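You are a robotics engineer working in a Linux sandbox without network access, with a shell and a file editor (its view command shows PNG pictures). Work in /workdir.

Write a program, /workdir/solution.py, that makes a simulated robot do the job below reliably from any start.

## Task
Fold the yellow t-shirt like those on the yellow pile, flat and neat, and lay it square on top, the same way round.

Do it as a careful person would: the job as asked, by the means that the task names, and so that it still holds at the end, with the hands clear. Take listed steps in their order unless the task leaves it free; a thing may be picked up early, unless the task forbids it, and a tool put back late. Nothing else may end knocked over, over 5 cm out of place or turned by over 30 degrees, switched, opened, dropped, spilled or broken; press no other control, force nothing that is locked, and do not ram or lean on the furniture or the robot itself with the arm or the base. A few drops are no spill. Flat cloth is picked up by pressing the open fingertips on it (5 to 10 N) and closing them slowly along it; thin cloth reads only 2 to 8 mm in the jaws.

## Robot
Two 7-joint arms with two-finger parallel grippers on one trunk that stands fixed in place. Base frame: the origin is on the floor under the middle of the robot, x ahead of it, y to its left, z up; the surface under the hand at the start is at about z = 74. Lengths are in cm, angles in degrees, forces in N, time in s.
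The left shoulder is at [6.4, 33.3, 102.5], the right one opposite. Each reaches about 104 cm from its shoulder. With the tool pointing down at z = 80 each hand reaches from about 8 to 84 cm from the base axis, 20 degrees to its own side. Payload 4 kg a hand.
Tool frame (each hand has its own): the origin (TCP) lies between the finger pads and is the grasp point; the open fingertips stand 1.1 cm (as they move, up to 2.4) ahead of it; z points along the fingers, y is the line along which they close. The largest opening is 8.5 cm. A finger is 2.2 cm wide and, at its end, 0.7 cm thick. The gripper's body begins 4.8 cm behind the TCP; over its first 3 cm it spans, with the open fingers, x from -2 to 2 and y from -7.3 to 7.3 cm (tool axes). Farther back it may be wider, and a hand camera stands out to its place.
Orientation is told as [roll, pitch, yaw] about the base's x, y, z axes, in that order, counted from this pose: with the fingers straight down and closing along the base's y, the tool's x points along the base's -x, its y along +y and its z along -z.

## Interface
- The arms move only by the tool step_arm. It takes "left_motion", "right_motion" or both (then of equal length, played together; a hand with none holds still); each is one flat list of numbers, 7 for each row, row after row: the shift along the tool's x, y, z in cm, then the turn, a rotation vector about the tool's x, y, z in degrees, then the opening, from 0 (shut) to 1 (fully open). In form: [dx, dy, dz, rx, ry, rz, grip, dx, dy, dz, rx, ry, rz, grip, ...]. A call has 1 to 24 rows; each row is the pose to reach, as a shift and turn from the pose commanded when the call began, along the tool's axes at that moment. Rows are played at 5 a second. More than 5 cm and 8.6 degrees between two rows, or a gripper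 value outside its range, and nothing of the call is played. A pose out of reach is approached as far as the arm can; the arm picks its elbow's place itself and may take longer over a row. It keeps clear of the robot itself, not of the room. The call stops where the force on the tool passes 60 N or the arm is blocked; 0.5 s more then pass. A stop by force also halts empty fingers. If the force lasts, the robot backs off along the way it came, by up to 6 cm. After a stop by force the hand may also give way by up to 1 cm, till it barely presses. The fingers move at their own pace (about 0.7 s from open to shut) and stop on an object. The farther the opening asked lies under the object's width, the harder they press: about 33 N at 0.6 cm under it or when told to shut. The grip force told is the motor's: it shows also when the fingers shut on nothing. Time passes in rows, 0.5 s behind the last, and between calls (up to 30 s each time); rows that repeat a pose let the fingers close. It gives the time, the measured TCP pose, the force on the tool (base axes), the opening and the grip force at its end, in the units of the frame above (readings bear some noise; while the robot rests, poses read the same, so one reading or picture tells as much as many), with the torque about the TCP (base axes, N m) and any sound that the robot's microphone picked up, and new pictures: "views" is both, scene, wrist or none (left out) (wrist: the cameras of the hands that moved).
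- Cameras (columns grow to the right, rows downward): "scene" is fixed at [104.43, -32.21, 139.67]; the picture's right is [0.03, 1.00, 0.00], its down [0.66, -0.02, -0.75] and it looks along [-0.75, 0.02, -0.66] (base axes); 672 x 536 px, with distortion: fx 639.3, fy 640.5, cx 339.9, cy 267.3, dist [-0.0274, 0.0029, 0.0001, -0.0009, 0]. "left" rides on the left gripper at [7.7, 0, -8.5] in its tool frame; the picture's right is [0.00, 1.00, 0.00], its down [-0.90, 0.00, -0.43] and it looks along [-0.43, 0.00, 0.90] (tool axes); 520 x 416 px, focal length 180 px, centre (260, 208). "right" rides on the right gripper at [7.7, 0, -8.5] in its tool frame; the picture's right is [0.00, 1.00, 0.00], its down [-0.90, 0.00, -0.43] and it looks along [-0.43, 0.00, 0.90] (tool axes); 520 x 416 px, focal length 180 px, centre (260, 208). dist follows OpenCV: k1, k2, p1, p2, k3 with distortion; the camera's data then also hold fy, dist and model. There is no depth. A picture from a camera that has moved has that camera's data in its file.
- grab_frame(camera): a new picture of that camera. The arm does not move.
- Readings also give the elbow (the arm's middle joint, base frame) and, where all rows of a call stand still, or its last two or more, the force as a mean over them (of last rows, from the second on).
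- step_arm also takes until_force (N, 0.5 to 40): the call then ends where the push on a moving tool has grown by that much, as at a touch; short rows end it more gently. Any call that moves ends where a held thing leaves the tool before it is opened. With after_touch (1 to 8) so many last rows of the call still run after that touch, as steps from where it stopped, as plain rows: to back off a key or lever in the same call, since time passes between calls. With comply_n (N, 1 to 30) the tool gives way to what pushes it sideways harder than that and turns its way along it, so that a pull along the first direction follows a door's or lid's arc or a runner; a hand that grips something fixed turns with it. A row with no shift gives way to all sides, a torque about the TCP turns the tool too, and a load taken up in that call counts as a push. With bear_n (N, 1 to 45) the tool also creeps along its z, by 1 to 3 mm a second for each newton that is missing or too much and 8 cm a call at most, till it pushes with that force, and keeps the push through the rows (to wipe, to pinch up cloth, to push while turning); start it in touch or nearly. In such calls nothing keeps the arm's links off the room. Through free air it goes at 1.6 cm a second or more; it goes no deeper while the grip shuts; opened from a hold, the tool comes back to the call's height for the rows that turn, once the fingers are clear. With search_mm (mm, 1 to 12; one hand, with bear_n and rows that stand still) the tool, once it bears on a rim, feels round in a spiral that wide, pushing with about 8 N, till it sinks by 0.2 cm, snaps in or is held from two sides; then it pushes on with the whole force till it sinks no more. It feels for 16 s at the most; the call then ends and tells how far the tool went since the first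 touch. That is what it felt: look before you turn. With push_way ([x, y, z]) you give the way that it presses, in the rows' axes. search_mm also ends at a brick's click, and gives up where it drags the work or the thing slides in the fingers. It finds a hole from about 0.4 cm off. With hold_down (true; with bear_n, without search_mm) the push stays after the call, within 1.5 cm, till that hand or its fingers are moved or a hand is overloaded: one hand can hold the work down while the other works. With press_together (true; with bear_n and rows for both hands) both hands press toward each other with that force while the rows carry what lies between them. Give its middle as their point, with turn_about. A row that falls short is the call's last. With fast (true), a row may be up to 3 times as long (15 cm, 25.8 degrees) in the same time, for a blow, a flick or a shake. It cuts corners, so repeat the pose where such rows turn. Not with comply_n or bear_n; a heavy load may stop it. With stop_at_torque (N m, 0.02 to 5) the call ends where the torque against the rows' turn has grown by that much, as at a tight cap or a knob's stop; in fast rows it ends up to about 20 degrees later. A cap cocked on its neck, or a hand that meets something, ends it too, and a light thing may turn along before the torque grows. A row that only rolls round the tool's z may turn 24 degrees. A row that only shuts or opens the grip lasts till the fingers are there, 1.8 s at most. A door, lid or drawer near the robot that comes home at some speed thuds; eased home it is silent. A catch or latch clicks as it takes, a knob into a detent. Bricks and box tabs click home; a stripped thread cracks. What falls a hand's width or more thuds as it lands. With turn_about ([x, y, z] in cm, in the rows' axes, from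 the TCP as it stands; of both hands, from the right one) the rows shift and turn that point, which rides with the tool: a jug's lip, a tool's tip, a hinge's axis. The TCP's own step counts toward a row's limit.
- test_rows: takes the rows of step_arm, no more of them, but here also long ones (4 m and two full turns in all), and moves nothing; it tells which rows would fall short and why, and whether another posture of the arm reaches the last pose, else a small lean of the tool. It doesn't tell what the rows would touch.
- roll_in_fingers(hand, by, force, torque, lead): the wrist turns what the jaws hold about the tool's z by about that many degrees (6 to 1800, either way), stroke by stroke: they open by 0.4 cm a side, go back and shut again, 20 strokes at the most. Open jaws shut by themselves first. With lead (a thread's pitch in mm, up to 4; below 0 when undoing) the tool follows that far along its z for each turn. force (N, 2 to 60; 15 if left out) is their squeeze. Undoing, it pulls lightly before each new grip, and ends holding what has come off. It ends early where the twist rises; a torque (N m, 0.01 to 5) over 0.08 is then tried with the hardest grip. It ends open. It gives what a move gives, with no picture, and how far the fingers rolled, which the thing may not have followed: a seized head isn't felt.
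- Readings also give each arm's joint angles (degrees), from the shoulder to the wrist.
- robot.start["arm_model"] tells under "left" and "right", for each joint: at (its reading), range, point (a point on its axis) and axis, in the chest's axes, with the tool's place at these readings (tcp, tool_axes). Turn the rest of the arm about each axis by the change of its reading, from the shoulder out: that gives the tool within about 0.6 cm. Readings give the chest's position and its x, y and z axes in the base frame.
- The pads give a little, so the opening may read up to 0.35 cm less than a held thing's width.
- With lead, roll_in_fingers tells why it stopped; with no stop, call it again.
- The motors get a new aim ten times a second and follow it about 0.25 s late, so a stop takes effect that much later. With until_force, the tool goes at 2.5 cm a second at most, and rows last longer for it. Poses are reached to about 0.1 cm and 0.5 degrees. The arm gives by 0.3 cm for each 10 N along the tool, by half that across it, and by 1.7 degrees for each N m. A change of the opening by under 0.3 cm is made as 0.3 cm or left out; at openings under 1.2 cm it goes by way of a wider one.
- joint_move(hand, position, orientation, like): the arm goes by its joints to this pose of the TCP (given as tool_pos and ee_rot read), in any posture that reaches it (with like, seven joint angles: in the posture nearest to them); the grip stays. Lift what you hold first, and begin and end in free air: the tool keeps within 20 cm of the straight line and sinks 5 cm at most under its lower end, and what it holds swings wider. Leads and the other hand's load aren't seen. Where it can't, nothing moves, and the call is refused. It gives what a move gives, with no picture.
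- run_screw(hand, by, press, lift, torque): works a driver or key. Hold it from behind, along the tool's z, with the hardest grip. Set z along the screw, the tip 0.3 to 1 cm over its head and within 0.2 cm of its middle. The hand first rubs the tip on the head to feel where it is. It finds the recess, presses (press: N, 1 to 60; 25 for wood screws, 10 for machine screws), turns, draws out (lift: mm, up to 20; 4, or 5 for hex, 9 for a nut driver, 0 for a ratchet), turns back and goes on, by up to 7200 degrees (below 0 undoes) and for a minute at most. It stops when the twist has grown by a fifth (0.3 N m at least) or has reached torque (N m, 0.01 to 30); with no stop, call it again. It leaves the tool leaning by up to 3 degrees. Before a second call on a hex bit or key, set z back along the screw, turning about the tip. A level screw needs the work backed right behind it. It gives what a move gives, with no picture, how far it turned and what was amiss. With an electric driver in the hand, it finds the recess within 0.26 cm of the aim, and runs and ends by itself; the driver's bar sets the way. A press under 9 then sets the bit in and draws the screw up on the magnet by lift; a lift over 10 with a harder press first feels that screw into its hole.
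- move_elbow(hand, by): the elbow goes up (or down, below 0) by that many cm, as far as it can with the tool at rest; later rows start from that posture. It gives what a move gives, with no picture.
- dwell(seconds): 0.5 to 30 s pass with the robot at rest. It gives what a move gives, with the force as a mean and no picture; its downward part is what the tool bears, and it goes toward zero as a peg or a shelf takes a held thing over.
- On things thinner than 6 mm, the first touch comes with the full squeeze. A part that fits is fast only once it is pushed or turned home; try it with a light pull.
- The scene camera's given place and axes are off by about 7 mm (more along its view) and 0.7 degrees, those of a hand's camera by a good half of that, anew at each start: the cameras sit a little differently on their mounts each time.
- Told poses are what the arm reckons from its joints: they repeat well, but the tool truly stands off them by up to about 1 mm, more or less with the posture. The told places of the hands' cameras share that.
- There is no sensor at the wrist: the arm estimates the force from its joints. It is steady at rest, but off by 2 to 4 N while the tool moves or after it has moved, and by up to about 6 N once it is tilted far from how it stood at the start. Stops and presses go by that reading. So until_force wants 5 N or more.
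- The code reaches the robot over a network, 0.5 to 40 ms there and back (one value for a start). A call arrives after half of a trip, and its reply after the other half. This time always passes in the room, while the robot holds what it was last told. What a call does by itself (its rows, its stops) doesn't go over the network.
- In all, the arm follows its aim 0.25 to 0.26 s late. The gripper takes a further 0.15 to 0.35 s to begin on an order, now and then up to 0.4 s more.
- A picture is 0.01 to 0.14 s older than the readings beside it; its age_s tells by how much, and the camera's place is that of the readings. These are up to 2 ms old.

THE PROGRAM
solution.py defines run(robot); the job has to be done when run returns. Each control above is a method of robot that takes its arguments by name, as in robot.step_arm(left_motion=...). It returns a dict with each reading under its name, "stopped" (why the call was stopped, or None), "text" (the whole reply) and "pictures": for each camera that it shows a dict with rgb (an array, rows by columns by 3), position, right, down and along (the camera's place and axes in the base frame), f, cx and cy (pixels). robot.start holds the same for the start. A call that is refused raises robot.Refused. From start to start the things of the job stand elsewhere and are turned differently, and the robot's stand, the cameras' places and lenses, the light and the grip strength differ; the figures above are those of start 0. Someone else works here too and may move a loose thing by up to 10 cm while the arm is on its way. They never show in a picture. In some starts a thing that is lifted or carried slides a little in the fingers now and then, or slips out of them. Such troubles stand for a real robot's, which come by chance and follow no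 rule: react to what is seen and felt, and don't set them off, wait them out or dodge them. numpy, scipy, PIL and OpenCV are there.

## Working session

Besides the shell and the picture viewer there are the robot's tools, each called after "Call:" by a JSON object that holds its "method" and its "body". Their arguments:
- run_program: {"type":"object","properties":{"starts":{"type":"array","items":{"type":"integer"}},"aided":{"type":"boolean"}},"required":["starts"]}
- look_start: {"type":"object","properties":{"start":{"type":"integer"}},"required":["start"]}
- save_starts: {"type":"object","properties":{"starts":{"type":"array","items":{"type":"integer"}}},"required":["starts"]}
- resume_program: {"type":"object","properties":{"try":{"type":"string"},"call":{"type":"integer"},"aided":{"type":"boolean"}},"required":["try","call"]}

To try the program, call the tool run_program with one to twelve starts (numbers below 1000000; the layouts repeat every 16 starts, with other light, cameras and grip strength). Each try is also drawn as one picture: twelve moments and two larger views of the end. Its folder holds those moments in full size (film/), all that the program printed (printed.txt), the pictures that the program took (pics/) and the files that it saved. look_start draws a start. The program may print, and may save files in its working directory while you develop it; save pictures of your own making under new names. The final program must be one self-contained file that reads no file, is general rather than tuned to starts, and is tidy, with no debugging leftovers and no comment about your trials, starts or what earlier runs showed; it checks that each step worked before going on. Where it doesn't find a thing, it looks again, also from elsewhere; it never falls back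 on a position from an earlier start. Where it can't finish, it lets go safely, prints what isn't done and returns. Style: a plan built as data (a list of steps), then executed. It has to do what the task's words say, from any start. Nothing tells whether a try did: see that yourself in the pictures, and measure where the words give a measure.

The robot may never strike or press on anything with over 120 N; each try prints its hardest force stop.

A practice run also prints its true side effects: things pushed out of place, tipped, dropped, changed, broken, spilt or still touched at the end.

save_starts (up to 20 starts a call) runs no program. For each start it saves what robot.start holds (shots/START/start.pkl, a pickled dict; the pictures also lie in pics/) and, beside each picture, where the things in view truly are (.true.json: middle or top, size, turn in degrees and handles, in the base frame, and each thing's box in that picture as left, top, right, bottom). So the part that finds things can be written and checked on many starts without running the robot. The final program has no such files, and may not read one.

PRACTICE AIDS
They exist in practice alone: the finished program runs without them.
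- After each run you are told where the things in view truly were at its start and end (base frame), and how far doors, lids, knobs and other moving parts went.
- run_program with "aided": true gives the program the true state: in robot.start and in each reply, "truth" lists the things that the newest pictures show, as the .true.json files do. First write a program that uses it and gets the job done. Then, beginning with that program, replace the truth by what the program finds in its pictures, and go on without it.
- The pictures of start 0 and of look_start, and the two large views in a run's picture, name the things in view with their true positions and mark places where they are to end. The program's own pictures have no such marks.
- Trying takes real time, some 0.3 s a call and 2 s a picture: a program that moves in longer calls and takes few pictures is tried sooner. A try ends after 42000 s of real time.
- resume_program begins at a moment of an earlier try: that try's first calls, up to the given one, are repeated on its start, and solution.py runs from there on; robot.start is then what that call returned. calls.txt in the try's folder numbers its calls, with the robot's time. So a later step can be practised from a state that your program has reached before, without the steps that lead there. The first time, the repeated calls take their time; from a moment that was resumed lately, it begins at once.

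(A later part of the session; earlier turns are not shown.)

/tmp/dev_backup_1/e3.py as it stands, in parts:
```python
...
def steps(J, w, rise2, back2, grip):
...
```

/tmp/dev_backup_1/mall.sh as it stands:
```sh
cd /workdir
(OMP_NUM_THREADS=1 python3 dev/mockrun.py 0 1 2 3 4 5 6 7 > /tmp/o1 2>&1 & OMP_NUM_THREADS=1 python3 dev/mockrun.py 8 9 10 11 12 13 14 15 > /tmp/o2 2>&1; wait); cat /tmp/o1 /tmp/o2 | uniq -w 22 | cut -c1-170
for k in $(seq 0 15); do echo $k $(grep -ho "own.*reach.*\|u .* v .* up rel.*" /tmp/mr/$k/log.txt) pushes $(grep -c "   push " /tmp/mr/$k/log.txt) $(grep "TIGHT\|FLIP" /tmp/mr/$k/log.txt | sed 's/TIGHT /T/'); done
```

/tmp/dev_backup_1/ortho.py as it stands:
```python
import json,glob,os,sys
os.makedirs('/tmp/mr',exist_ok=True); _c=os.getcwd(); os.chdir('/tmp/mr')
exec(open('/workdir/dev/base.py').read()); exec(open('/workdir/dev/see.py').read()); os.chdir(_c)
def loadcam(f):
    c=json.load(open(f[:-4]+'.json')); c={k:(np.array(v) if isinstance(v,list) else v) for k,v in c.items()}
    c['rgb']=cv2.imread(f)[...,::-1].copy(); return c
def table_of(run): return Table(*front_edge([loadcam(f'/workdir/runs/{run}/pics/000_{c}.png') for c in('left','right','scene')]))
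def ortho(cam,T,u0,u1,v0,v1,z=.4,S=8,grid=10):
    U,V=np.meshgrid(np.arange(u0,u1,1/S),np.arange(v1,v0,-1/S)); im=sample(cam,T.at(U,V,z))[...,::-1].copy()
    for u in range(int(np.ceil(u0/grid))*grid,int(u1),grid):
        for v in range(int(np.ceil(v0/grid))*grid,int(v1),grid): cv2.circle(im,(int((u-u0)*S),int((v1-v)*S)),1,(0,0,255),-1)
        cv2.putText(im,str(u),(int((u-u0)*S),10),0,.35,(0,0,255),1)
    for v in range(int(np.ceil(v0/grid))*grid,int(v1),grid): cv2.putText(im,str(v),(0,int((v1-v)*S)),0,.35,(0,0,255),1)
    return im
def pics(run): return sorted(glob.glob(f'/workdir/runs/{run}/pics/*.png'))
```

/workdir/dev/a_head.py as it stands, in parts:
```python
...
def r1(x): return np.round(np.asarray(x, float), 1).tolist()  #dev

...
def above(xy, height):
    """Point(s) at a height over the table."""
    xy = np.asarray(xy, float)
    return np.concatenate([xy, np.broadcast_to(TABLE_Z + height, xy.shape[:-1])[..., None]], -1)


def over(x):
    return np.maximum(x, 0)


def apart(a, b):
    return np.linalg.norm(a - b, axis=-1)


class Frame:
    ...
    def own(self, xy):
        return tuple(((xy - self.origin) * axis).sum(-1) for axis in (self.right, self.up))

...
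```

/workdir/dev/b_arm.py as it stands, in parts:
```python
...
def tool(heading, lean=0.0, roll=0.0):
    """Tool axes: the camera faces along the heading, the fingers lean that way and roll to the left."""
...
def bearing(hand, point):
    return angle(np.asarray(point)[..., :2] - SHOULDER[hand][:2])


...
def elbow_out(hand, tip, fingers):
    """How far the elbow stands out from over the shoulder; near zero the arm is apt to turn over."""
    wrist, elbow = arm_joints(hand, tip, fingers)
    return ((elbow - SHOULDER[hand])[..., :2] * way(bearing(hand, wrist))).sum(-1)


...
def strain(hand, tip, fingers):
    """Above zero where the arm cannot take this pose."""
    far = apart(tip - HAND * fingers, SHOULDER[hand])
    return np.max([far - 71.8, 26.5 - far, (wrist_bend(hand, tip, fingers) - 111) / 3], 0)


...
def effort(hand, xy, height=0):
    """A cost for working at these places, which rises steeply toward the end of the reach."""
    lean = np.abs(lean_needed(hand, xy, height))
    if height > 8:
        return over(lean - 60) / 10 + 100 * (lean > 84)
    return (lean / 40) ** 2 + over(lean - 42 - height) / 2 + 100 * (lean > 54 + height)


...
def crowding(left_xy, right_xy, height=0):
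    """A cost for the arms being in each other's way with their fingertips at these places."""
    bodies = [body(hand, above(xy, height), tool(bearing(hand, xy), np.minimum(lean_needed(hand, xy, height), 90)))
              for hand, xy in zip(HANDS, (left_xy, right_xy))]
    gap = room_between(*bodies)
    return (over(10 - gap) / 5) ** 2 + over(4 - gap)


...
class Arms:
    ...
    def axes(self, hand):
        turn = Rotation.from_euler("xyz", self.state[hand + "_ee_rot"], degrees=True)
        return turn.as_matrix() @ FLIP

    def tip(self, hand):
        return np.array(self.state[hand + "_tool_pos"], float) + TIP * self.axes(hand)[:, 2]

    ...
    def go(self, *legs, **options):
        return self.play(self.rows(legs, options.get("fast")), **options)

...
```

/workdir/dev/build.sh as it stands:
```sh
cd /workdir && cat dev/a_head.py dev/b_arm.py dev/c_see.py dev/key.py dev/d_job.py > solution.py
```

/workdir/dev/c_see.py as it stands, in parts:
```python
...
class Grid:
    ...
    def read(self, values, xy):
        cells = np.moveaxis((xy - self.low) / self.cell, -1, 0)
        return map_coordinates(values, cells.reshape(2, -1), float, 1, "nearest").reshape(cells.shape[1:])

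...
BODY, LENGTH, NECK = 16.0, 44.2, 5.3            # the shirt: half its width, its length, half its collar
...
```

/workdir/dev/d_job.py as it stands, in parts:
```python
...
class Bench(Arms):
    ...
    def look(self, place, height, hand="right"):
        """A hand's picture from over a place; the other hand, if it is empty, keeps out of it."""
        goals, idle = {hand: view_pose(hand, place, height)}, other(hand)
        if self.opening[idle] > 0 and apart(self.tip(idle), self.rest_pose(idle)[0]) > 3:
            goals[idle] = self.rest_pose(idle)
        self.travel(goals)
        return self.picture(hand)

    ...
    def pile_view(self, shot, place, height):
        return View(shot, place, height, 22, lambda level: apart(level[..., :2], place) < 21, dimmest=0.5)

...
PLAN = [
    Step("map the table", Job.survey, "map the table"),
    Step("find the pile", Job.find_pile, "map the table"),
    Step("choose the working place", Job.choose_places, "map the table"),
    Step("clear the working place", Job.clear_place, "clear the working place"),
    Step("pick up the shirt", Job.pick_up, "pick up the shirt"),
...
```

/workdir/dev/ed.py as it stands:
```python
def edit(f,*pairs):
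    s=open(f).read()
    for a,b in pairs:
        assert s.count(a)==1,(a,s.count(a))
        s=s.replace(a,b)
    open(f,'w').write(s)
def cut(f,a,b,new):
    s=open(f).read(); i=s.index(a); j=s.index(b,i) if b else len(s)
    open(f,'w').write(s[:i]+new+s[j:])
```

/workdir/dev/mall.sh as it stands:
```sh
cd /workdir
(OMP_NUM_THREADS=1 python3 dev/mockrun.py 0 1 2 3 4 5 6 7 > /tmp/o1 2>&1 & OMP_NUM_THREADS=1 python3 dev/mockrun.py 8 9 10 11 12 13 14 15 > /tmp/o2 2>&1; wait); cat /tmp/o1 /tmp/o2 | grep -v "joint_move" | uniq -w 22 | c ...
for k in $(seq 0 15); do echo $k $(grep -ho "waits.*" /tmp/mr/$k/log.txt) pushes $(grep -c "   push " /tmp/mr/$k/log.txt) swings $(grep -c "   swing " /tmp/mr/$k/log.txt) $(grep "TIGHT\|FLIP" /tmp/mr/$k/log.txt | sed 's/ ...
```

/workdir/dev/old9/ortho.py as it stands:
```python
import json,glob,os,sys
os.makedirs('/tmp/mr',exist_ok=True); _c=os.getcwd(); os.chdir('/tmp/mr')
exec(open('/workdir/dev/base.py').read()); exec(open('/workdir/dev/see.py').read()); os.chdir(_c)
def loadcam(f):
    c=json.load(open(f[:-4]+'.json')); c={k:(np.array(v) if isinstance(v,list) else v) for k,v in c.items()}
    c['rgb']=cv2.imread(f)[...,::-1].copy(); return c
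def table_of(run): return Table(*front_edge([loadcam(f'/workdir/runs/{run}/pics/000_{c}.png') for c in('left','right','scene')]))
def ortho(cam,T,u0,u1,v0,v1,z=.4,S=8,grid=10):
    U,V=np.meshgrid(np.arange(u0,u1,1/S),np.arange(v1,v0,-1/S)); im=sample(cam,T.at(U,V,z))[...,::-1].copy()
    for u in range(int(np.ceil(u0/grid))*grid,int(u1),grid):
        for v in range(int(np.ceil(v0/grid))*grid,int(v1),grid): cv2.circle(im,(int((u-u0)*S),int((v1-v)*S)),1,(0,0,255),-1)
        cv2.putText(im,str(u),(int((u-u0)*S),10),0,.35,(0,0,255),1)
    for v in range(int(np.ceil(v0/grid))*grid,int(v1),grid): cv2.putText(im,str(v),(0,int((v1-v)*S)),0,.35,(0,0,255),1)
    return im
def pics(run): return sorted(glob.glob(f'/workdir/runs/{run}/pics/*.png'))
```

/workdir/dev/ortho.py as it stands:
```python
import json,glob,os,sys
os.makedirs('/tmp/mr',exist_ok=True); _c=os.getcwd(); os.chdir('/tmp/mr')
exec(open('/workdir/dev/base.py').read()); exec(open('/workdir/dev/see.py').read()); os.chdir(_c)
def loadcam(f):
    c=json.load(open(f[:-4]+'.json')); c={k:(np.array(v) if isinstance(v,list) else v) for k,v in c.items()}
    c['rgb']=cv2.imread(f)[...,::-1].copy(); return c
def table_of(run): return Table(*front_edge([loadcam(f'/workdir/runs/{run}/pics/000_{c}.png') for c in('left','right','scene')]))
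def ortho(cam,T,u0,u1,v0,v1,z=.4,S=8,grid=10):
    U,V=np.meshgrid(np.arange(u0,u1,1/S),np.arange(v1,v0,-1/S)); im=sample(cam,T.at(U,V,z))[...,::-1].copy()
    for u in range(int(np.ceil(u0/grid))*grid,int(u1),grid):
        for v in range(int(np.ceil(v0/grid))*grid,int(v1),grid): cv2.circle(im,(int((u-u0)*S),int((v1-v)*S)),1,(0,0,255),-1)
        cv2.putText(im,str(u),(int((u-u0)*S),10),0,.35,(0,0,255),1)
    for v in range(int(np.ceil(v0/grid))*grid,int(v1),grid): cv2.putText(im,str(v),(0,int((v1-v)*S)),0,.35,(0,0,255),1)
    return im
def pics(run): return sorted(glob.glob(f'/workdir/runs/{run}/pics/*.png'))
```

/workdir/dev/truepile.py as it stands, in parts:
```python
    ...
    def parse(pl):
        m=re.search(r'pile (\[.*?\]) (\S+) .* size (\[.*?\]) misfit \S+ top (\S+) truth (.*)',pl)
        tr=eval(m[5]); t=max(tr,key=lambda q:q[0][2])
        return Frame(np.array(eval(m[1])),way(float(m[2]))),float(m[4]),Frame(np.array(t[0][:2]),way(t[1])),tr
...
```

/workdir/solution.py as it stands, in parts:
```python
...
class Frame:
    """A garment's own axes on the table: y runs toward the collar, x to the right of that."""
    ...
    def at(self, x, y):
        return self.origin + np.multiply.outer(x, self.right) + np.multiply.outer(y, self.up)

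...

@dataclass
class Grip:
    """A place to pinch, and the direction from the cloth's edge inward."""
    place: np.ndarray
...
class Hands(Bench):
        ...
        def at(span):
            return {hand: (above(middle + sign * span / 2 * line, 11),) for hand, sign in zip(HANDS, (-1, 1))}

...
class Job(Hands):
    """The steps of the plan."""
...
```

```bash
cd /workdir && cat dev/mockrun.py; cat > dev/final.sh <<'E'
cd /workdir && python3 - <<'P'
import re
s=''.join(open(f'dev/{f}.py').read() for f in ('a_head','b_arm','c_see','d_job'))
s='\n'.join(l for l in s.split('\n') if not l.rstrip().endswith('#dev'))
s=re.sub(r'\n{4,}','\n\n\n',s).rstrip('\n')+'\n'
open('dev/clean.py','w').write(s)
P
E
bash dev/final.sh; wc dev/clean.py; python3 -m pyflakes dev/clean.py 2>&1 | head; python3 -m pycodestyle --max-line-length=150 dev/clean.py 2>&1 | head -20; awk 'length>140' dev/clean.py | wc -l; head -20 dev/clean.py
```

```text
import sys,runpy,os,numpy as np,cv2
sys.path.insert(0,'/workdir/dev'); from mock import Mock; from world import World
exec(open('/workdir/dev/ortho.py').read())
for k in map(int,sys.argv[1:]):
    os.makedirs(f'/tmp/mr/{k}',exist_ok=True); os.chdir(f'/tmp/mr/{k}')
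    m=Mock(k%16); m.world=World(m,Table(*front_edge(list(m.start['pictures'].values()))),k); m.start['truth']=m.world.truth()
    ns={'__name__':'sol'}; exec(open(os.environ.get('SOL','/workdir/solution.py')).read(),ns)
    for name in filter(None,os.environ.get('FAIL','').split(',')):
        def wrap_(st):
            act=st.action; st.left=1
            def f(job):
                act(job)
                if st.left: st.left-=1; raise ns['Setback']('injected')
            st.action=f
        wrap_([s for s in ns['PLAN'] if s.action.__name__==name][0])
    try: ns['run'](m)
    finally:
        print(k,'time',round(m.t),'calls',m.calls,'short',m.short,'gap',round(m.mingap),m.near)
        F=[f for i,f in enumerate(m.film) if i==0 or np.abs(f.astype(int)-m.film[i-1]).mean()>.25]
        while len(F)%5: F.append(F[0]*0)
        cv2.imwrite(f'/tmp/mr/{k}/film.png',np.vstack([np.hstack(F[i:i+5]) for i in range(0,len(F),5)])[...,::-1])
 1579 10626 86160 dev/clean.py
python3.13: No module named pyflakes
python3.13: No module named pycodestyle
4
from collections.abc import Callable
from contextlib import suppress
from dataclasses import dataclass

import cv2
import numpy as np
from scipy.ndimage import map_coordinates
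from scipy.optimize import least_squares
from scipy.spatial.transform import Rotation, Slerp
from scipy.stats import theilslopes

HANDS = ("left", "right")
TABLE_Z = 74.0
UP = np.array([0.0, 0.0, 1.0])


# ---------------------------------------------------------------- plane geometry

def unit(v):
    return v / (np.linalg.norm(v, axis=-1, keepdims=True) + 1e-9)
```

```bash
cd /workdir && python3 - <<'E'
exec(open('dev/ed.py').read())
s=open('dev/a_head.py').read()
if not s.startswith('"""'):
    open('dev/a_head.py','w').write('''"""Folds the crumpled yellow t-shirt like those on the yellow pile and lays it on top.

The shirt is hung out, laid flat and face up, and folded in half with the hem's half underneath. It is then laid on the
pile so that its right side folds under, and its left side is folded under there. The pile is slid aside or into the
reach of both hands where that is needed, and is put back at the end. PLAN, at the foot of the file, lists the steps.
Lengths are in cm, angles in degrees, forces in N; heights are over the table.
"""
'''+s)
E
bash dev/final.sh; python3 - <<'E'
import ast,re,builtins,collections
src=open('/workdir/dev/clean.py').read(); t=ast.parse(src)
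loads=collections.Counter([n.id for n in ast.walk(t) if isinstance(n,ast.Name) and isinstance(n.ctx,ast.Load)]+[n.attr for n in ast.walk(t) if isinstance(n,ast.Attribute) and isinstance(n.ctx,ast.Load)])
for n in ast.walk(t):
    if isinstance(n,(ast.FunctionDef,ast.ClassDef)) and not loads[n.name] and not n.name.startswith('__'): print('unused def',n.name)
    if isinstance(n,ast.Attribute) and isinstance(n.ctx,ast.Store) and not loads[n.attr]: print('unused attr',n.attr)
    if isinstance(n,(ast.Import,ast.ImportFrom)):
        for a in n.names:
            if not loads[(a.asname or a.name)]: print('unused import',a.name)
G=set(dir(builtins))
for n in t.body:
    for m in ([n] if isinstance(n,(ast.FunctionDef,ast.ClassDef)) else ast.walk(n)):
        if isinstance(m,(ast.FunctionDef,ast.ClassDef)): G.add(m.name)
        if isinstance(m,ast.Name) and isinstance(m.ctx,ast.Store):
            G.add(m.id)
            if not loads[m.id]: print('unused global',m.id)
        if isinstance(m,ast.alias): G.add(m.asname or m.name)
def tops(t):
    for n in t.body:
        if isinstance(n,ast.FunctionDef): yield n
        if isinstance(n,ast.ClassDef): yield from tops(n)
for f in tops(t):
    st={n.id for n in ast.walk(f) if isinstance(n,ast.Name) and isinstance(n.ctx,ast.Store)}|{a.arg for a in ast.walk(f) if isinstance(a,ast.arg)}|{n.name for n in ast.walk(f) if isinstance(n,(ast.FunctionDef,ast.ExceptHandler))}
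    ld={n.id for n in ast.walk(f) if isinstance(n,ast.Name) and isinstance(n.ctx,ast.Load)}
    for x in st-ld-{'_','self',f.name,None}: print('unused local',f.name,x)
    for x in ld-st-G: print('UNDEFINED',f.name,x)
defs={n.name for n in ast.walk(t) if isinstance(n,ast.FunctionDef)}|{n.attr for n in ast.walk(t) if isinstance(n,ast.Attribute) and isinstance(n.ctx,ast.Store)}
for n in ast.walk(t):
    if isinstance(n,ast.Attribute) and isinstance(n.value,ast.Name) and n.value.id in('self','job','view') and n.attr not in defs: print('UNDEFINED attr',n.attr)
print([l for l in src.split('\n') if re.search(r'\blog\(|truth|Mock|open\(|imwrite|print\(',l)])
E
awk 'length>135 {print FILENAME":"NR": "length}' dev/clean.py
```

```text
unused local __call__ votes
unused local tuck attempt
unused local tuck stop
['        tints = np.log(rgb[..., ::2] / rgb[..., 1:2])[(rgb[..., 1] > 50) & (rgb.max(-1) < 250)]', '        score = np.log(self.votes + 1).sum(0) - (CASTS ** 2 + CASTS[:, None] ** 2) / 0.05', 'def is_print(shot):', '    brown = is_print(shot)', '        allowed, self.brown = allowed(level), sample_mask(shot, level, is_print(shot))', '        self.light = np.log(green + 5)', '            brown = sample_mask(shot, above(ROOM.xy, level), is_print(shot)) & (self.inside > 0)', '    def see_open(self):', '            self.see_open()', '            print(f"Could not {step.aim}: {trouble}.")', '    print("Not done: " + "; ".join(undone) + "." if undone else "The shirt lies folded on the pile.")']
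dev/clean.py:270: 143
dev/clean.py:838: 138
dev/clean.py:1067: 149
dev/clean.py:1222: 143
dev/clean.py:1279: 139
dev/clean.py:1521: 143
```

```bash
cd /workdir && for n in 270 838 1067 1222 1279 1521; do sed -n ${n}p dev/clean.py; done; sed -n '/def tuck/,/def pat/p' dev/d_job.py
```

```text
    best = np.argmin(100 * over(strain(hand, tips, axes[..., 2]) + 2) + 3 * over(7 - elbow_out(hand, tips, axes[..., 2])) + np.abs(leans - 10))
        """Where the pushed face is touched, and its inward normal, at shares of the arc that takes the pile from one frame to another."""
HALVED_ROOM = [(0, HALF - 3, 3), (BODY, HALF - 3, 2), (14.5, HALF, 7.5), (22.5, 33, 1), (8, 33, 3), (BODY, LENGTH, 3), (7, LENGTH, 7.5), (12, 49, 0)]
        point, inward = view.grip(apart(view.rim, last) - over(effort(taker, view.rim) - 3) - 5 * over(0.5 - ROOM.read(self.inside, view.rim)))
        return grips, (effort("left", left) / 3 + effort("right", right) / 3 + 3 * max(crowding(left, right, height) for height in (0, 11))
            self.go({hand: (above(self.tip(hand)[:2], 45),)}, {hand: (top, tool(bearing(hand, top)))}, {hand: (end, tool(bearing(hand, end)))})
    def tuck(self):
        """Pushes what sticks out back over the pile, with the fingertips just above the pile's top."""
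        pile = self.pile
        for attempt in range(3):
            view = self.pile_view(self.look(pile.origin, self.top + 34), pile.origin, self.top + 1.5)
            with suppress(Setback): self.find_on_pile(view)  #dev
            beyond = self.overhangs(view)
            out, axis = beyond.max(), np.argmax(beyond.max(0))
            if type(self.robot).__name__ == 'Mock': out, axis = 2.0, attempt % 2; beyond[:, axis] = np.array(pile.own(view.rim))[axis] * (1 if attempt == 0 else -1)  #dev
            log('   sticks out', round(out, 1), axis)  #dev
            if not 1 < out < 5:
                return
            side = (pile.right, pile.up)[axis]
            farthest = view.rim[beyond[:, axis] > beyond[:, axis].max() - 0.4]
            outward = side * np.sign((farthest[0] - pile.origin) @ side)
            point = np.median(farthest[(farthest - pile.origin) @ outward > 0], 0)
            start, edge, end = (point + (ahead + 1.1) * outward for ahead in (1.8, 1 - out, -0.8 - out))
            axes = self.stances({"right": above(start, self.top - 0.5)}, {"right": facing(outward)}, PINCHING)["right"]
            level = self.top + 0.35 + 1.1 * abs(axes[2, 0])
            self.travel({"right": (above(start, self.top + 13), axes, 2.2)})
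            self.go({"right": (above(start, self.top + 2.5),)})
            if self.go({"right": (above(start, level - 0.8),), "step": 0.5}, until_force=8):
                self.back_off(5 * UP)
                raise Setback("there is no room for the fingers beside the pile")
            stop = self.go({"right": (above(edge, level),), "step": 0.5}, {"right": (above(end, level),), "step": 0.5}, until_force=7)
            log('   tucked', r1(pile.own(point)), r1(pile.own(self.tip('right')[:2])), stop, 'lean', round(np.degrees(np.arcsin(axes[2, 0]))), self.state['right_force']); self.picture('scene')  #dev
            self.back_off(np.r_[2 * outward, 1])

    def pat(self):
```

```bash
cd /workdir && python3 - <<'E'
exec(open('dev/ed.py').read())
edit('dev/b_arm.py',('''    best = np.argmin(100 * over(strain(hand, tips, axes[..., 2]) + 2) + 3 * over(7 - elbow_out(hand, tips, axes[..., 2])) + np.abs(leans - 10))
''','''    best = np.argmin(100 * over(strain(hand, tips, axes[..., 2]) + 2) + 3 * over(7 - elbow_out(hand, tips, axes[..., 2]))
                     + np.abs(leans - 10))
'''))
edit('dev/d_job.py',
('"""Where the pushed face is touched, and its inward normal, at shares of the arc that takes the pile from one frame to another."""','"""Where the pushed face is touched, and its inward normal, at shares of the pile\'s arc from one frame to another."""'),
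('(BODY, LENGTH, 3), (7, LENGTH, 7.5), (12, 49, 0)]','(BODY, LENGTH, 3),\n               (7, LENGTH, 7.5), (12, 49, 0)]'),
('over(effort(taker, view.rim) - 3) - 5 * over(0.5','over(effort(taker, view.rim) - 3)\n                                  - 5 * over(0.5'),
('''effort("right", right) / 3 + 3 * max(crowding(left, right, height) for height in (0, 11))
                       + over(20 - apart(left, right)) + over(''','''effort("right", right) / 3 + over(20 - apart(left, right))
                       + 3 * max(crowding(left, right, height) for height in (0, 11))
                       + over('''),
('{hand: (top, tool(bearing(hand, top)))}, {hand: (end, tool(bearing(hand, end)))})','{hand: (top, tool(bearing(hand, top)))},\n                    {hand: (end, tool(bearing(hand, end)))})'),
('''        pile = self.pile
        for attempt in range(3):
            view = self.pile_view(self.look(pile.origin''','''        pile = self.pile
        for _ in range(3):
            view = self.pile_view(self.look(pile.origin'''),
("            if type(self.robot).__name__ == 'Mock': out, axis = 2.0, attempt % 2; beyond[:, axis] = np.array(pile.own(view.rim))[axis] * (1 if attempt == 0 else -1)  #dev\n",""),
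('            stop = self.go({"right": (above(edge, level),)','            self.go({"right": (above(edge, level),)'),
("r1(pile.own(self.tip('right')[:2])), stop, 'lean'","r1(pile.own(self.tip('right')[:2])), 'lean'"),
)
E
bash dev/build.sh; bash dev/final.sh; timeout 560 bash dev/mall.sh 2>&1 | tail -60
```

```text
The shirt lies folded on the pile.
0 time 188 calls 151 short 0 gap 17 {}
The shirt lies folded on the pile.
1 time 258 calls 188 short 0 gap 16 {}
The shirt lies folded on the pile.
2 time 253 calls 186 short 0 gap 16 {}
The shirt lies folded on the pile.
3 time 259 calls 186 short 0 gap 17 {}
The shirt lies folded on the pile.
4 time 297 calls 204 short 0 gap 19 {}
The shirt lies folded on the pile.
5 time 254 calls 181 short 0 gap 18 {}
The shirt lies folded on the pile.
6 time 256 calls 185 short 0 gap 16 {}
The shirt lies folded on the pile.
7 time 263 calls 187 short 0 gap 18 {}
The shirt lies folded on the pile.
8 time 276 calls 191 short 0 gap 14 {}
The shirt lies folded on the pile.
9 time 299 calls 202 short 0 gap 18 {}
The shirt lies folded on the pile.
10 time 288 calls 201 short 0 gap 15 {}
The shirt lies folded on the pile.
11 time 233 calls 172 short 0 gap 17 {}
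The shirt lies folded on the pile.
12 time 251 calls 182 short 0 gap 17 {}
The shirt lies folded on the pile.
13 time 272 calls 186 short 0 gap 15 {}
The shirt lies folded on the pile.
14 time 268 calls 184 short 0 gap 18 {}
The shirt lies folded on the pile.
15 time 244 calls 174 short 0 gap 18 {}
0 waits [36.9, 19.7] parks [34.9, 18.8] own [-1.6, -1.5] turn 0 pushes 0 swings 0
1 waits [49.9, 29.5] parks [39.8, 14.0] own [-6.6, -17.9] turn -24 pushes 2 swings 2
2 waits [47.0, 25.6] parks [41.3, 14.4] own [1.8, -13.7] turn 0 pushes 2 swings 2
3 waits [43.3, 34.9] parks [34.2, 14.0] own [-6.7, -21.8] turn -12 pushes 2 swings 2
4 waits [52.3, 33.1] parks [28.4, 14.5] own [-25.9, -16.8] turn -12 pushes 4 swings 1
5 waits [46.8, 22.1] parks [31.3, 14.9] own [-17.1, -1.0] turn -24 pushes 2 swings 0
6 waits [36.6, 29.6] parks [34.9, 14.1] own [-3.1, -14.4] turn -12 pushes 2 swings 2
7 waits [48.4, 22.9] parks [31.4, 14.5] own [-14.2, -13.9] turn 0 pushes 4 swings 0
8 waits [69.6, 16.6] parks [55.6, 14.7] own [0.3, -4.9] turn 0 pushes 3 swings 2 T149 2.9
9 waits [59.8, 32.3] parks [32.8, 14.1] own [-26.6, -19.2] turn 0 pushes 4 swings 1
10 waits [88.6, 14.0] parks [60.6, 15.7] own [-19.4, -7.3] turn 0 pushes 3 swings 1
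11 waits [45.3, 28.3] parks [34.1, 14.1] own [-2.5, -18.7] turn 0 pushes 2 swings 2
12 waits [43.9, 30.5] parks [38.5, 14.0] own [-3.7, -16.9] turn -12 pushes 2 swings 1
13 waits [44.8, 32.2] parks [25.0, 15.3] own [-21.1, -17.1] turn 0 pushes 4 swings 1 T129 3.3
14 waits [58.9, 23.0] parks [32.0, 13.1] own [-29.5, 4.9] turn -24 pushes 2 swings 1
15 waits [41.3, 16.1] parks [39.9, 17.5] own [25.9, -3.7] turn 0 pushes 2 swings 2
```

```bash
cd /workdir && cp dev/clean.py solution.py && python3 - <<'E'
s=open('/workdir/solution.py').read()
s=s.replace('\n@dataclass\nclass Step:','''
_find=Job.find_on_pile
def _f(self,view,offset=0.0):
    try: _find(self,view,offset)
    except Setback: pass
    self.shirt=Frame(self.pile.at(1.8,-33),self.pile.up); return 0
Job.find_on_pile=_f
for _n in ('check_right','check_stack'):
    def _w(act):
        def g(self):
            try: act(self)
            except Setback as e: print('ignored',e)
        g.__name__=act.__name__; return g
    setattr(Job,_n,_w(getattr(Job,_n)))

@dataclass
class Step:''')
open('/tmp/patched.py','w').write(s)
E
(OMP_NUM_THREADS=1 SOL=/tmp/patched.py timeout 500 python3 dev/mockrun.py 8 9 14 3 > /tmp/o1 2>&1 & OMP_NUM_THREADS=1 timeout 500 python3 dev/mockrun.py 0 5 > /tmp/o2 2>&1; wait); grep -v joint_move /tmp/o1 | uniq -w 22 | cut -c1-160; echo; grep -v joint_move /tmp/o2 | uniq -w 22 | cut -c1-160
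```

```text
The shirt lies folded on the pile.
8 time 276 calls 161 short 0 gap 14 {}
The shirt lies folded on the pile.
9 time 299 calls 171 short 0 gap 18 {}
The shirt lies folded on the pile.
14 time 268 calls 155 short 0 gap 18 {}
The shirt lies folded on the pile.
3 time 259 calls 157 short 0 gap 17 {}

Could not check the first side fold: the shirt's face does not lie on the pile with its left side hanging over.
Could not see how the shirt lies: the shirt does not lie open and face up.
Could not spread the shirt: the shirt does not come to lie flat.
Could not see how the shirt lies: the shirt does not come to lie flat.
Could not spread the shirt: the shirt does not lie open and face up.
Could not see how the shirt lies: the shirt does not lie open and face up.
Could not spread the shirt: the shirt does not lie open and face up.
Not done: spread the shirt; fold the shirt in half; check the halved shirt; bring the pile in reach of both hands; take the halved shirt; lay the shirt on the p
0 time 774 calls 476 short 0 gap 16 {}
Could not check the first side fold: the shirt's print does not show on the pile.
Could not see how the shirt lies: the shirt does not lie open and face up.
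Could not check the first side fold: the shirt's print does not show on the pile.
Could not see how the shirt lies: the shirt does not come to lie flat.
Not done: see how the shirt lies; spread the shirt; fold the shirt in half; check the halved shirt; bring the pile in reach of both hands; take the halved shirt
5 time 759 calls 450 short 0 gap 17 {}
```

Call:
{"method": "save_starts", "body": {"starts": [117]}}

```text
shots/117: start.pkl, pics/000_scene.true.json, pics/000_right.true.json, pics/000_left.true.json
```

Call:
{"method": "run_program", "body": {"starts": [200,201,202,203,204,205,206,207,208,209,210,211], "aided": false}}

```text
start 200: the program ran to its end; ended at 326 s after 140 calls; force stops 0; side effects: none; picture: runs/024_start200/film.png
truly, at the start (base frame, cm): yellow t-shirt middle [64.9, 20.4, 76.6], its own corners (two of the hem, then the upper outer ends) [[66.7, 19.7, 74.1], [63.6, 25.6, 74.1], [61.7, 29.4, 74.5], [71.0, 12.6, 74.1]], the middle of its top edge [65.6, 31.9, 74.1], 24% lying open; folded yellow t-shirt middle [70.5, -21.8, 79.2], turned -91.0 degrees; folded yellow t-shirt middle [71.6, -22.0, 77.1], turned -90.0 degrees; folded yellow t-shirt middle [70.9, -21.7, 75.0], turned -93.0 degrees
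truly, at the end (base frame, cm): yellow t-shirt middle [69.6, -23.4, 81.6], its own corners (two of the hem, then the upper outer ends) [[79.1, -23.5, 80.8], [76.2, -26.7, 81.1], [70.9, -19.4, 80.3], [71.8, -23.1, 81.0]], the middle of its top edge [80.4, -22.6, 82.2], 27% lying open; folded yellow t-shirt middle [69.4, -23.0, 79.2], turned -87.0 degrees
The shirt lies folded on the pile.

start 201: the program ran to its end; ended at 351 s after 154 calls; force stops 0; side effects: none; picture: runs/024_start201/film.png
truly, at the start (base frame, cm): yellow t-shirt middle [66.3, -44.6, 76.6], its own corners (two of the hem, then the upper outer ends) [[66.5, -46.5, 74.1], [70.2, -41.0, 74.1], [72.6, -37.5, 74.5], [62.4, -53.7, 74.1]], the middle of its top edge [76.7, -39.8, 74.1], 24% lying open; folded yellow t-shirt middle [41.1, -84.2, 79.2], turned -134.0 degrees; folded yellow t-shirt middle [41.9, -85.1, 77.1], turned -133.0 degrees; folded yellow t-shirt middle [41.6, -84.3, 75.0], turned -136.0 degrees
truly, at the end (base frame, cm): yellow t-shirt middle [41.3, -84.2, 81.7], its own corners (two of the hem, then the upper outer ends) [[46.6, -91.5, 80.9], [47.2, -90.6, 80.4], [46.1, -83.0, 80.3], [43.8, -89.0, 81.5]], the middle of its top edge [48.7, -92.1, 80.8], 27% lying open; folded yellow t-shirt middle [41.6, -84.1, 79.2], turned -137.0 degrees; folded yellow t-shirt middle [42.1, -84.7, 77.1], turned -136.0 degrees; folded yellow t-shirt middle [42.3, -83.2, 75.0], turned -136.0 degrees
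The shirt lies folded on the pile.

start 202: the program ran to its end; ended at 361 s after 146 calls; force stops 0; side effects: none; picture: runs/024_start202/film.png
truly, at the start (base frame, cm): yellow t-shirt middle [63.4, -6.5, 76.6], its own corners (two of the hem, then the upper outer ends) [[65.2, -7.0, 74.1], [61.5, -1.5, 74.1], [59.1, 2.0, 74.5], [70.4, -13.5, 74.1]], the middle of its top edge [62.7, 5.0, 74.1], 24% lying open; folded yellow t-shirt middle [67.7, -48.5, 79.2], turned -105.0 degrees; folded yellow t-shirt middle [68.5, -49.4, 77.1], turned -104.0 degrees; returns tray middle [74.0, 47.0, 77.5], turned -86.0 degrees; folded yellow t-shirt middle [68.0, -48.6, 75.0], turned -106.0 degrees
truly, at the end (base frame, cm): yellow t-shirt middle [66.4, -48.6, 81.6], its own corners (two of the hem, then the upper outer ends) [[73.6, -48.7, 81.2], [73.9, -55.1, 80.9], [70.4, -45.4, 80.3], [69.9, -51.3, 81.6]], the middle of its top edge [77.1, -52.6, 80.4], 28% lying open; folded yellow t-shirt middle [67.1, -48.2, 79.2], turned -108.0 degrees; folded yellow t-shirt middle [67.9, -48.8, 77.1], turned -107.0 degrees; folded yellow t-shirt middle [67.6, -48.5, 75.0], turned -107.0 degrees; returns tray middle [74.0, 47.0, 77.5], turned -86.0 degrees
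The shirt lies folded on the pile.

start 203: the program ran to its end; ended at 354 s after 158 calls; force stops 0; side effects: none; picture: runs/024_start203/film.png
truly, at the start (base frame, cm): yellow t-shirt middle [63.8, -27.7, 76.6], its own corners (two of the hem, then the upper outer ends) [[64.4, -29.5, 74.1], [66.7, -23.2, 74.1], [68.1, -19.2, 74.5], [62.2, -37.5, 74.1]], the middle of its top edge [72.7, -20.4, 74.1], 24% lying open; folded yellow t-shirt middle [42.6, -68.3, 79.2], turned -164.0 degrees; folded yellow t-shirt middle [42.8, -68.9, 77.1], turned -163.0 degrees; folded yellow t-shirt middle [43.1, -68.1, 75.0], turned -165.0 degrees
truly, at the end (base frame, cm): yellow t-shirt middle [41.9, -66.3, 81.5], its own corners (two of the hem, then the upper outer ends) [[46.3, -73.5, 80.4], [44.9, -75.9, 81.3], [47.5, -67.7, 80.3], [43.0, -68.6, 80.7]], the middle of its top edge [46.1, -76.6, 81.0], 27% lying open; folded yellow t-shirt middle [43.4, -67.3, 79.2], turned -160.0 degrees; folded yellow t-shirt middle [43.6, -67.6, 77.1], turned -159.0 degrees; folded yellow t-shirt middle [44.1, -66.4, 75.0], turned -160.0 degrees
The shirt lies folded on the pile.

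start 204: the program ran to its end; ended at 458 s after 202 calls; force stops 0; side effects: none; picture: runs/024_start204/film.png
truly, at the start (base frame, cm): yellow t-shirt middle [64.1, -39.9, 76.6], its own corners (two of the hem, then the upper outer ends) [[65.3, -41.4, 74.1], [65.4, -34.7, 74.1], [65.5, -30.5, 74.5], [65.8, -49.7, 74.1]], the middle of its top edge [70.2, -30.2, 74.1], 24% lying open; folded yellow t-shirt middle [49.7, -71.1, 79.2], turned -140.0 degrees; folded yellow t-shirt middle [50.0, -72.2, 77.1], turned -139.0 degrees; folded yellow t-shirt middle [49.8, -71.5, 75.0], turned -142.0 degrees
truly, at the end (base frame, cm): yellow t-shirt middle [48.0, -68.2, 81.6], its own corners (two of the hem, then the upper outer ends) [[52.5, -74.4, 81.5], [49.2, -76.5, 80.8], [53.0, -67.3, 80.3], [49.3, -71.1, 80.7]], the middle of its top edge [56.2, -76.2, 80.5], 28% lying open; folded yellow t-shirt middle [49.9, -69.4, 79.2], turned -140.0 degrees
Could not put the pile back: the pile does not slide.
The shirt lies folded on the pile.

start 205: the program ran to its end; ended at 433 s after 197 calls; force stops 0; side effects: none; picture: runs/024_start205/film.png
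truly, at the start (base frame, cm): yellow t-shirt middle [64.3, -40.3, 76.6], its own corners (two of the hem, then the upper outer ends) [[64.3, -42.2, 74.1], [68.4, -36.9, 74.1], [70.9, -33.5, 74.5], [59.9, -49.2, 74.1]], the middle of its top edge [74.9, -36.0, 74.1], 24% lying open; folded yellow t-shirt middle [46.8, -70.9, 79.2], turned -131.0 degrees; folded yellow t-shirt middle [47.9, -71.6, 77.1], turned -130.0 degrees; folded yellow t-shirt middle [47.6, -70.9, 75.0], turned -132.0 degrees
truly, at the end (base frame, cm): yellow t-shirt middle [47.6, -69.4, 81.7], its own corners (two of the hem, then the upper outer ends) [[51.5, -74.0, 82.7], [53.1, -74.9, 81.3], [52.7, -68.2, 80.3], [53.2, -71.6, 81.9]], the middle of its top edge [55.6, -78.3, 80.4], 27% lying open; folded yellow t-shirt middle [48.2, -70.3, 79.2], turned -134.0 degrees; folded yellow t-shirt middle [49.1, -70.8, 77.1], turned -133.0 degrees; folded yellow t-shirt middle [49.3, -69.2, 75.0], turned -132.0 degrees
The shirt lies folded on the pile.

start 206: the program ran to its end; ended at 383 s after 161 calls; force stops 0; side effects: none; picture: runs/024_start206/film.png
truly, at the start (base frame, cm): yellow t-shirt middle [58.0, -49.2, 76.6], its own corners (two of the hem, then the upper outer ends) [[58.2, -51.1, 74.1], [62.0, -45.6, 74.1], [64.3, -42.1, 74.5], [54.2, -58.3, 74.1]], the middle of its top edge [68.4, -44.3, 74.1], 24% lying open
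truly, at the end (base frame, cm): yellow t-shirt middle [32.8, -78.9, 81.5], its own corners (two of the hem, then the upper outer ends) [[42.1, -80.4, 80.4], [40.2, -83.9, 80.4], [32.4, -78.9, 80.3], [36.5, -80.5, 81.2]], the middle of its top edge [42.3, -83.5, 80.6], 28% lying open; folded yellow t-shirt middle [32.3, -78.3, 79.2], turned -109.0 degrees; folded yellow t-shirt middle [32.8, -79.0, 77.1], turned -109.0 degrees; folded yellow t-shirt middle [32.3, -78.0, 75.0], turned -110.0 degrees
The shirt lies folded on the pile.

start 207: the program ran to its end; ended at 305 s after 134 calls; force stops 0; side effects: none; picture: runs/024_start207/film.png
truly, at the start (base frame, cm): yellow t-shirt middle [75.0, -18.7, 76.6], its own corners (two of the hem, then the upper outer ends) [[76.3, -20.1, 74.1], [76.0, -13.4, 74.1], [75.8, -9.2, 74.5], [77.3, -28.3, 74.1]], the middle of its top edge [80.5, -8.6, 74.1], 24% lying open; folded yellow t-shirt middle [65.9, -53.1, 79.2], turned -166.0 degrees; folded yellow t-shirt middle [66.0, -53.7, 77.1], turned -165.0 degrees; folded yellow t-shirt middle [66.4, -53.0, 75.0], turned -168.0 degrees
truly, at the end (base frame, cm): yellow t-shirt middle [64.3, -52.9, 81.6], its own corners (two of the hem, then the upper outer ends) [[64.9, -60.7, 81.8], [64.3, -60.9, 81.3], [68.5, -55.1, 81.0], [65.2, -56.3, 80.8]], the middle of its top edge [67.9, -64.4, 80.4], 28% lying open; folded yellow t-shirt middle [65.2, -53.2, 79.2], turned -166.0 degrees; folded yellow t-shirt middle [65.6, -53.7, 77.1], turned -164.0 degrees; folded yellow t-shirt middle [66.7, -52.7, 75.0], turned -163.0 degrees
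The shirt lies folded on the pile.

start 208: the program ran to its end; ended at 331 s after 155 calls; force stops 0; side effects: none; picture: runs/024_start208/film.png
truly, at the start (base frame, cm): yellow t-shirt middle [66.6, -37.1, 76.6], its own corners (two of the hem, then the upper outer ends) [[67.6, -38.7, 74.1], [68.5, -32.0, 74.1], [69.0, -27.9, 74.5], [67.3, -47.0, 74.1]], the middle of its top edge [73.7, -28.0, 74.1], 24% lying open; folded yellow t-shirt middle [43.2, -55.8, 79.2], turned -153.0 degrees; folded yellow t-shirt middle [43.3, -56.9, 77.1], turned -152.0 degrees; folded yellow t-shirt middle [43.6, -56.0, 75.0], turned -155.0 degrees
truly, at the end (base frame, cm): yellow t-shirt middle [40.1, -56.5, 81.5], its own corners (two of the hem, then the upper outer ends) [[41.9, -63.1, 81.2], [42.6, -65.0, 80.4], [40.0, -57.0, 81.4], [44.9, -53.9, 80.3]], the middle of its top edge [47.8, -66.3, 80.6], 30% lying open; folded yellow t-shirt middle [41.4, -57.2, 79.2], turned -155.0 degrees; folded yellow t-shirt middle [41.2, -58.3, 77.1], turned -153.0 degrees; folded yellow t-shirt middle [41.5, -57.3, 75.0], turned -155.0 degrees
The shirt lies folded on the pile.

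start 209: the program ran to its end; ended at 955 s after 437 calls; force stops 0; side effects: none; picture: runs/024_start209/film.png
truly, at the start (base frame, cm): yellow t-shirt middle [66.6, -35.8, 76.6], its own corners (two of the hem, then the upper outer ends) [[67.6, -37.4, 74.1], [68.5, -30.8, 74.1], [69.1, -26.6, 74.5], [67.1, -45.7, 74.1]], the middle of its top edge [73.8, -26.8, 74.1], 24% lying open; folded yellow t-shirt middle [42.7, -72.1, 79.2], turned -145.0 degrees; folded yellow t-shirt middle [42.7, -73.5, 77.1], turned -144.0 degrees; folded yellow t-shirt middle [42.7, -72.6, 75.0], turned -146.0 degrees
truly, at the end (base frame, cm): yellow t-shirt middle [41.6, -72.2, 81.5], its own corners (two of the hem, then the upper outer ends) [[49.6, -79.8, 80.4], [46.1, -78.2, 80.4], [44.8, -70.3, 80.3], [44.0, -74.1, 81.1]], the middle of its top edge [49.1, -80.2, 81.5], 28% lying open; folded yellow t-shirt middle [43.2, -71.2, 79.2], turned -144.0 degrees; folded yellow t-shirt middle [43.0, -72.1, 77.1], turned -142.0 degrees; folded yellow t-shirt middle [43.1, -71.7, 75.0], turned -141.0 degrees
Could not check the shirt on the pile: the shirt does not lie neatly on the pile.
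Could not see how the shirt lies: the shirt does not lie open and face up.
Could not see how the shirt lies: the shirt does not lie open and face up.
The shirt lies folded on the pile.

start 210: the program ran to its end; ended at 743 s after 320 calls; force stops 0; side effects: none; picture: runs/024_start210/film.png
truly, at the start (base frame, cm): yellow t-shirt middle [59.9, -32.5, 76.6], its own corners (two of the hem, then the upper outer ends) [[61.1, -34.0, 74.1], [61.3, -27.3, 74.1], [61.4, -23.1, 74.5], [61.4, -42.3, 74.1]], the middle of its top edge [66.1, -22.9, 74.1], 24% lying open; folded yellow t-shirt middle [42.4, -68.7, 79.2], turned -168.0 degrees; folded yellow t-shirt middle [42.5, -69.3, 77.1], turned -167.0 degrees; folded yellow t-shirt middle [42.9, -68.6, 75.0], turned -170.0 degrees
truly, at the end (base frame, cm): yellow t-shirt middle [42.9, -68.9, 81.4], its own corners (two of the hem, then the upper outer ends) [[50.0, -79.2, 80.3], [43.4, -76.0, 80.4], [46.5, -69.6, 80.3], [44.2, -73.1, 80.7]], the middle of its top edge [46.7, -78.9, 80.6], 28% lying open; folded yellow t-shirt middle [43.2, -67.8, 79.2], turned -166.0 degrees; folded yellow t-shirt middle [43.4, -68.2, 77.1], turned -164.0 degrees; folded yellow t-shirt middle [43.7, -68.0, 75.0], turned -167.0 degrees
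Could not open the shirt out: the cloth has slipped from the fingers.
Could not check the halved shirt: the halves did not lie neatly on each other.
Could not check the halved shirt: the halves did not lie neatly on each other.
Could not see how the shirt lies: the shirt does not lie open and face up.
Could not see how the shirt lies: the shirt does not lie open and face up.
The shirt lies folded on the pile.

start 211: the program ran to its end; ended at 441 s after 194 calls; force stops 0; side effects: none; picture: runs/024_start211/film.png
truly, at the start (base frame, cm): yellow t-shirt middle [63.3, -42.4, 76.6], its own corners (two of the hem, then the upper outer ends) [[64.6, -43.8, 74.1], [64.2, -37.1, 74.1], [63.9, -32.9, 74.5], [65.8, -52.0, 74.1]], the middle of its top edge [68.6, -32.2, 74.1], 24% lying open; folded yellow t-shirt middle [50.3, -70.9, 79.2], turned -141.0 degrees; folded yellow t-shirt middle [50.5, -72.1, 77.1], turned -140.0 degrees; folded yellow t-shirt middle [50.3, -71.4, 75.0], turned -143.0 degrees
truly, at the end (base frame, cm): yellow t-shirt middle [49.6, -71.2, 81.3], its own corners (two of the hem, then the upper outer ends) [[57.2, -78.4, 80.9], [51.5, -79.2, 80.8], [52.9, -69.1, 80.3], [48.2, -73.4, 80.9]], the middle of its top edge [57.6, -78.1, 81.7], 28% lying open; folded yellow t-shirt middle [50.2, -70.3, 79.2], turned -139.0 degrees; folded yellow t-shirt middle [50.4, -71.2, 77.1], turned -139.0 degrees; folded yellow t-shirt middle [49.9, -69.8, 75.0], turned -141.0 degrees
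The shirt lies folded on the pile.
```

```bash
cd /workdir && cp solution.py dev/final_024.py && ls runs/024_start204 runs/024_start204/film && tail -32 runs/024_start204/calls.txt | cut -c1-200 && ls runs/024_start204/pics | tail -6 && cat $(ls runs/024_start204/pics/*.json | tail -1) | head -c 900
```

```text
runs/024_start204:
calls.txt
film
film.png
pics
printed.txt
solution.py

runs/024_start204/film:
00_0s.png
01_23s.png
02_48s.png
03_78s.png
04_106s.png
05_129s.png
06_162s.png
07_195s.png
08_248s.png
09_318s.png
10_374s.png
11_458s.png
171 399.3 s step_arm
172 400.8 s step_arm
173 403.4 s step_arm
174 404.3 s step_arm
175 405.9 s step_arm
176 408.6 s step_arm
177 409.6 s step_arm
178 411.1 s step_arm
179 413.8 s step_arm
180 414.6 s step_arm
181 415.4 s step_arm
182 416.6 s step_arm
183 416.6 s grab_frame
184 421.2 s joint_move
185 422.4 s step_arm
186 423.6 s step_arm
187 427.3 s step_arm
188 433.6 s step_arm
189 435.0 s step_arm
190 436.4 s step_arm
191 438.1 s step_arm
192 438.1 s grab_frame
193 439.1 s step_arm
194 442.0 s joint_move
195 443.2 s step_arm
196 444.5 s step_arm
197 448.2 s step_arm
198 453.5 s step_arm
199 455.1 s step_arm
200 456.1 s step_arm
201 457.5 s step_arm
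202 457.5 s grab_frame
221_right.json
221_right.png
231_right.json
231_right.png
241_right.json
241_right.png
{"position": [47.48, -67.97, 114.12], "right": [-0.6475, -0.762, 0.0038], "down": [-0.7334, 0.6245, 0.2685], "along": [-0.207, 0.171, -0.9633], "f": 180.5, "cx": 260.0, "cy": 208.0, "age_s": 0.11}
```

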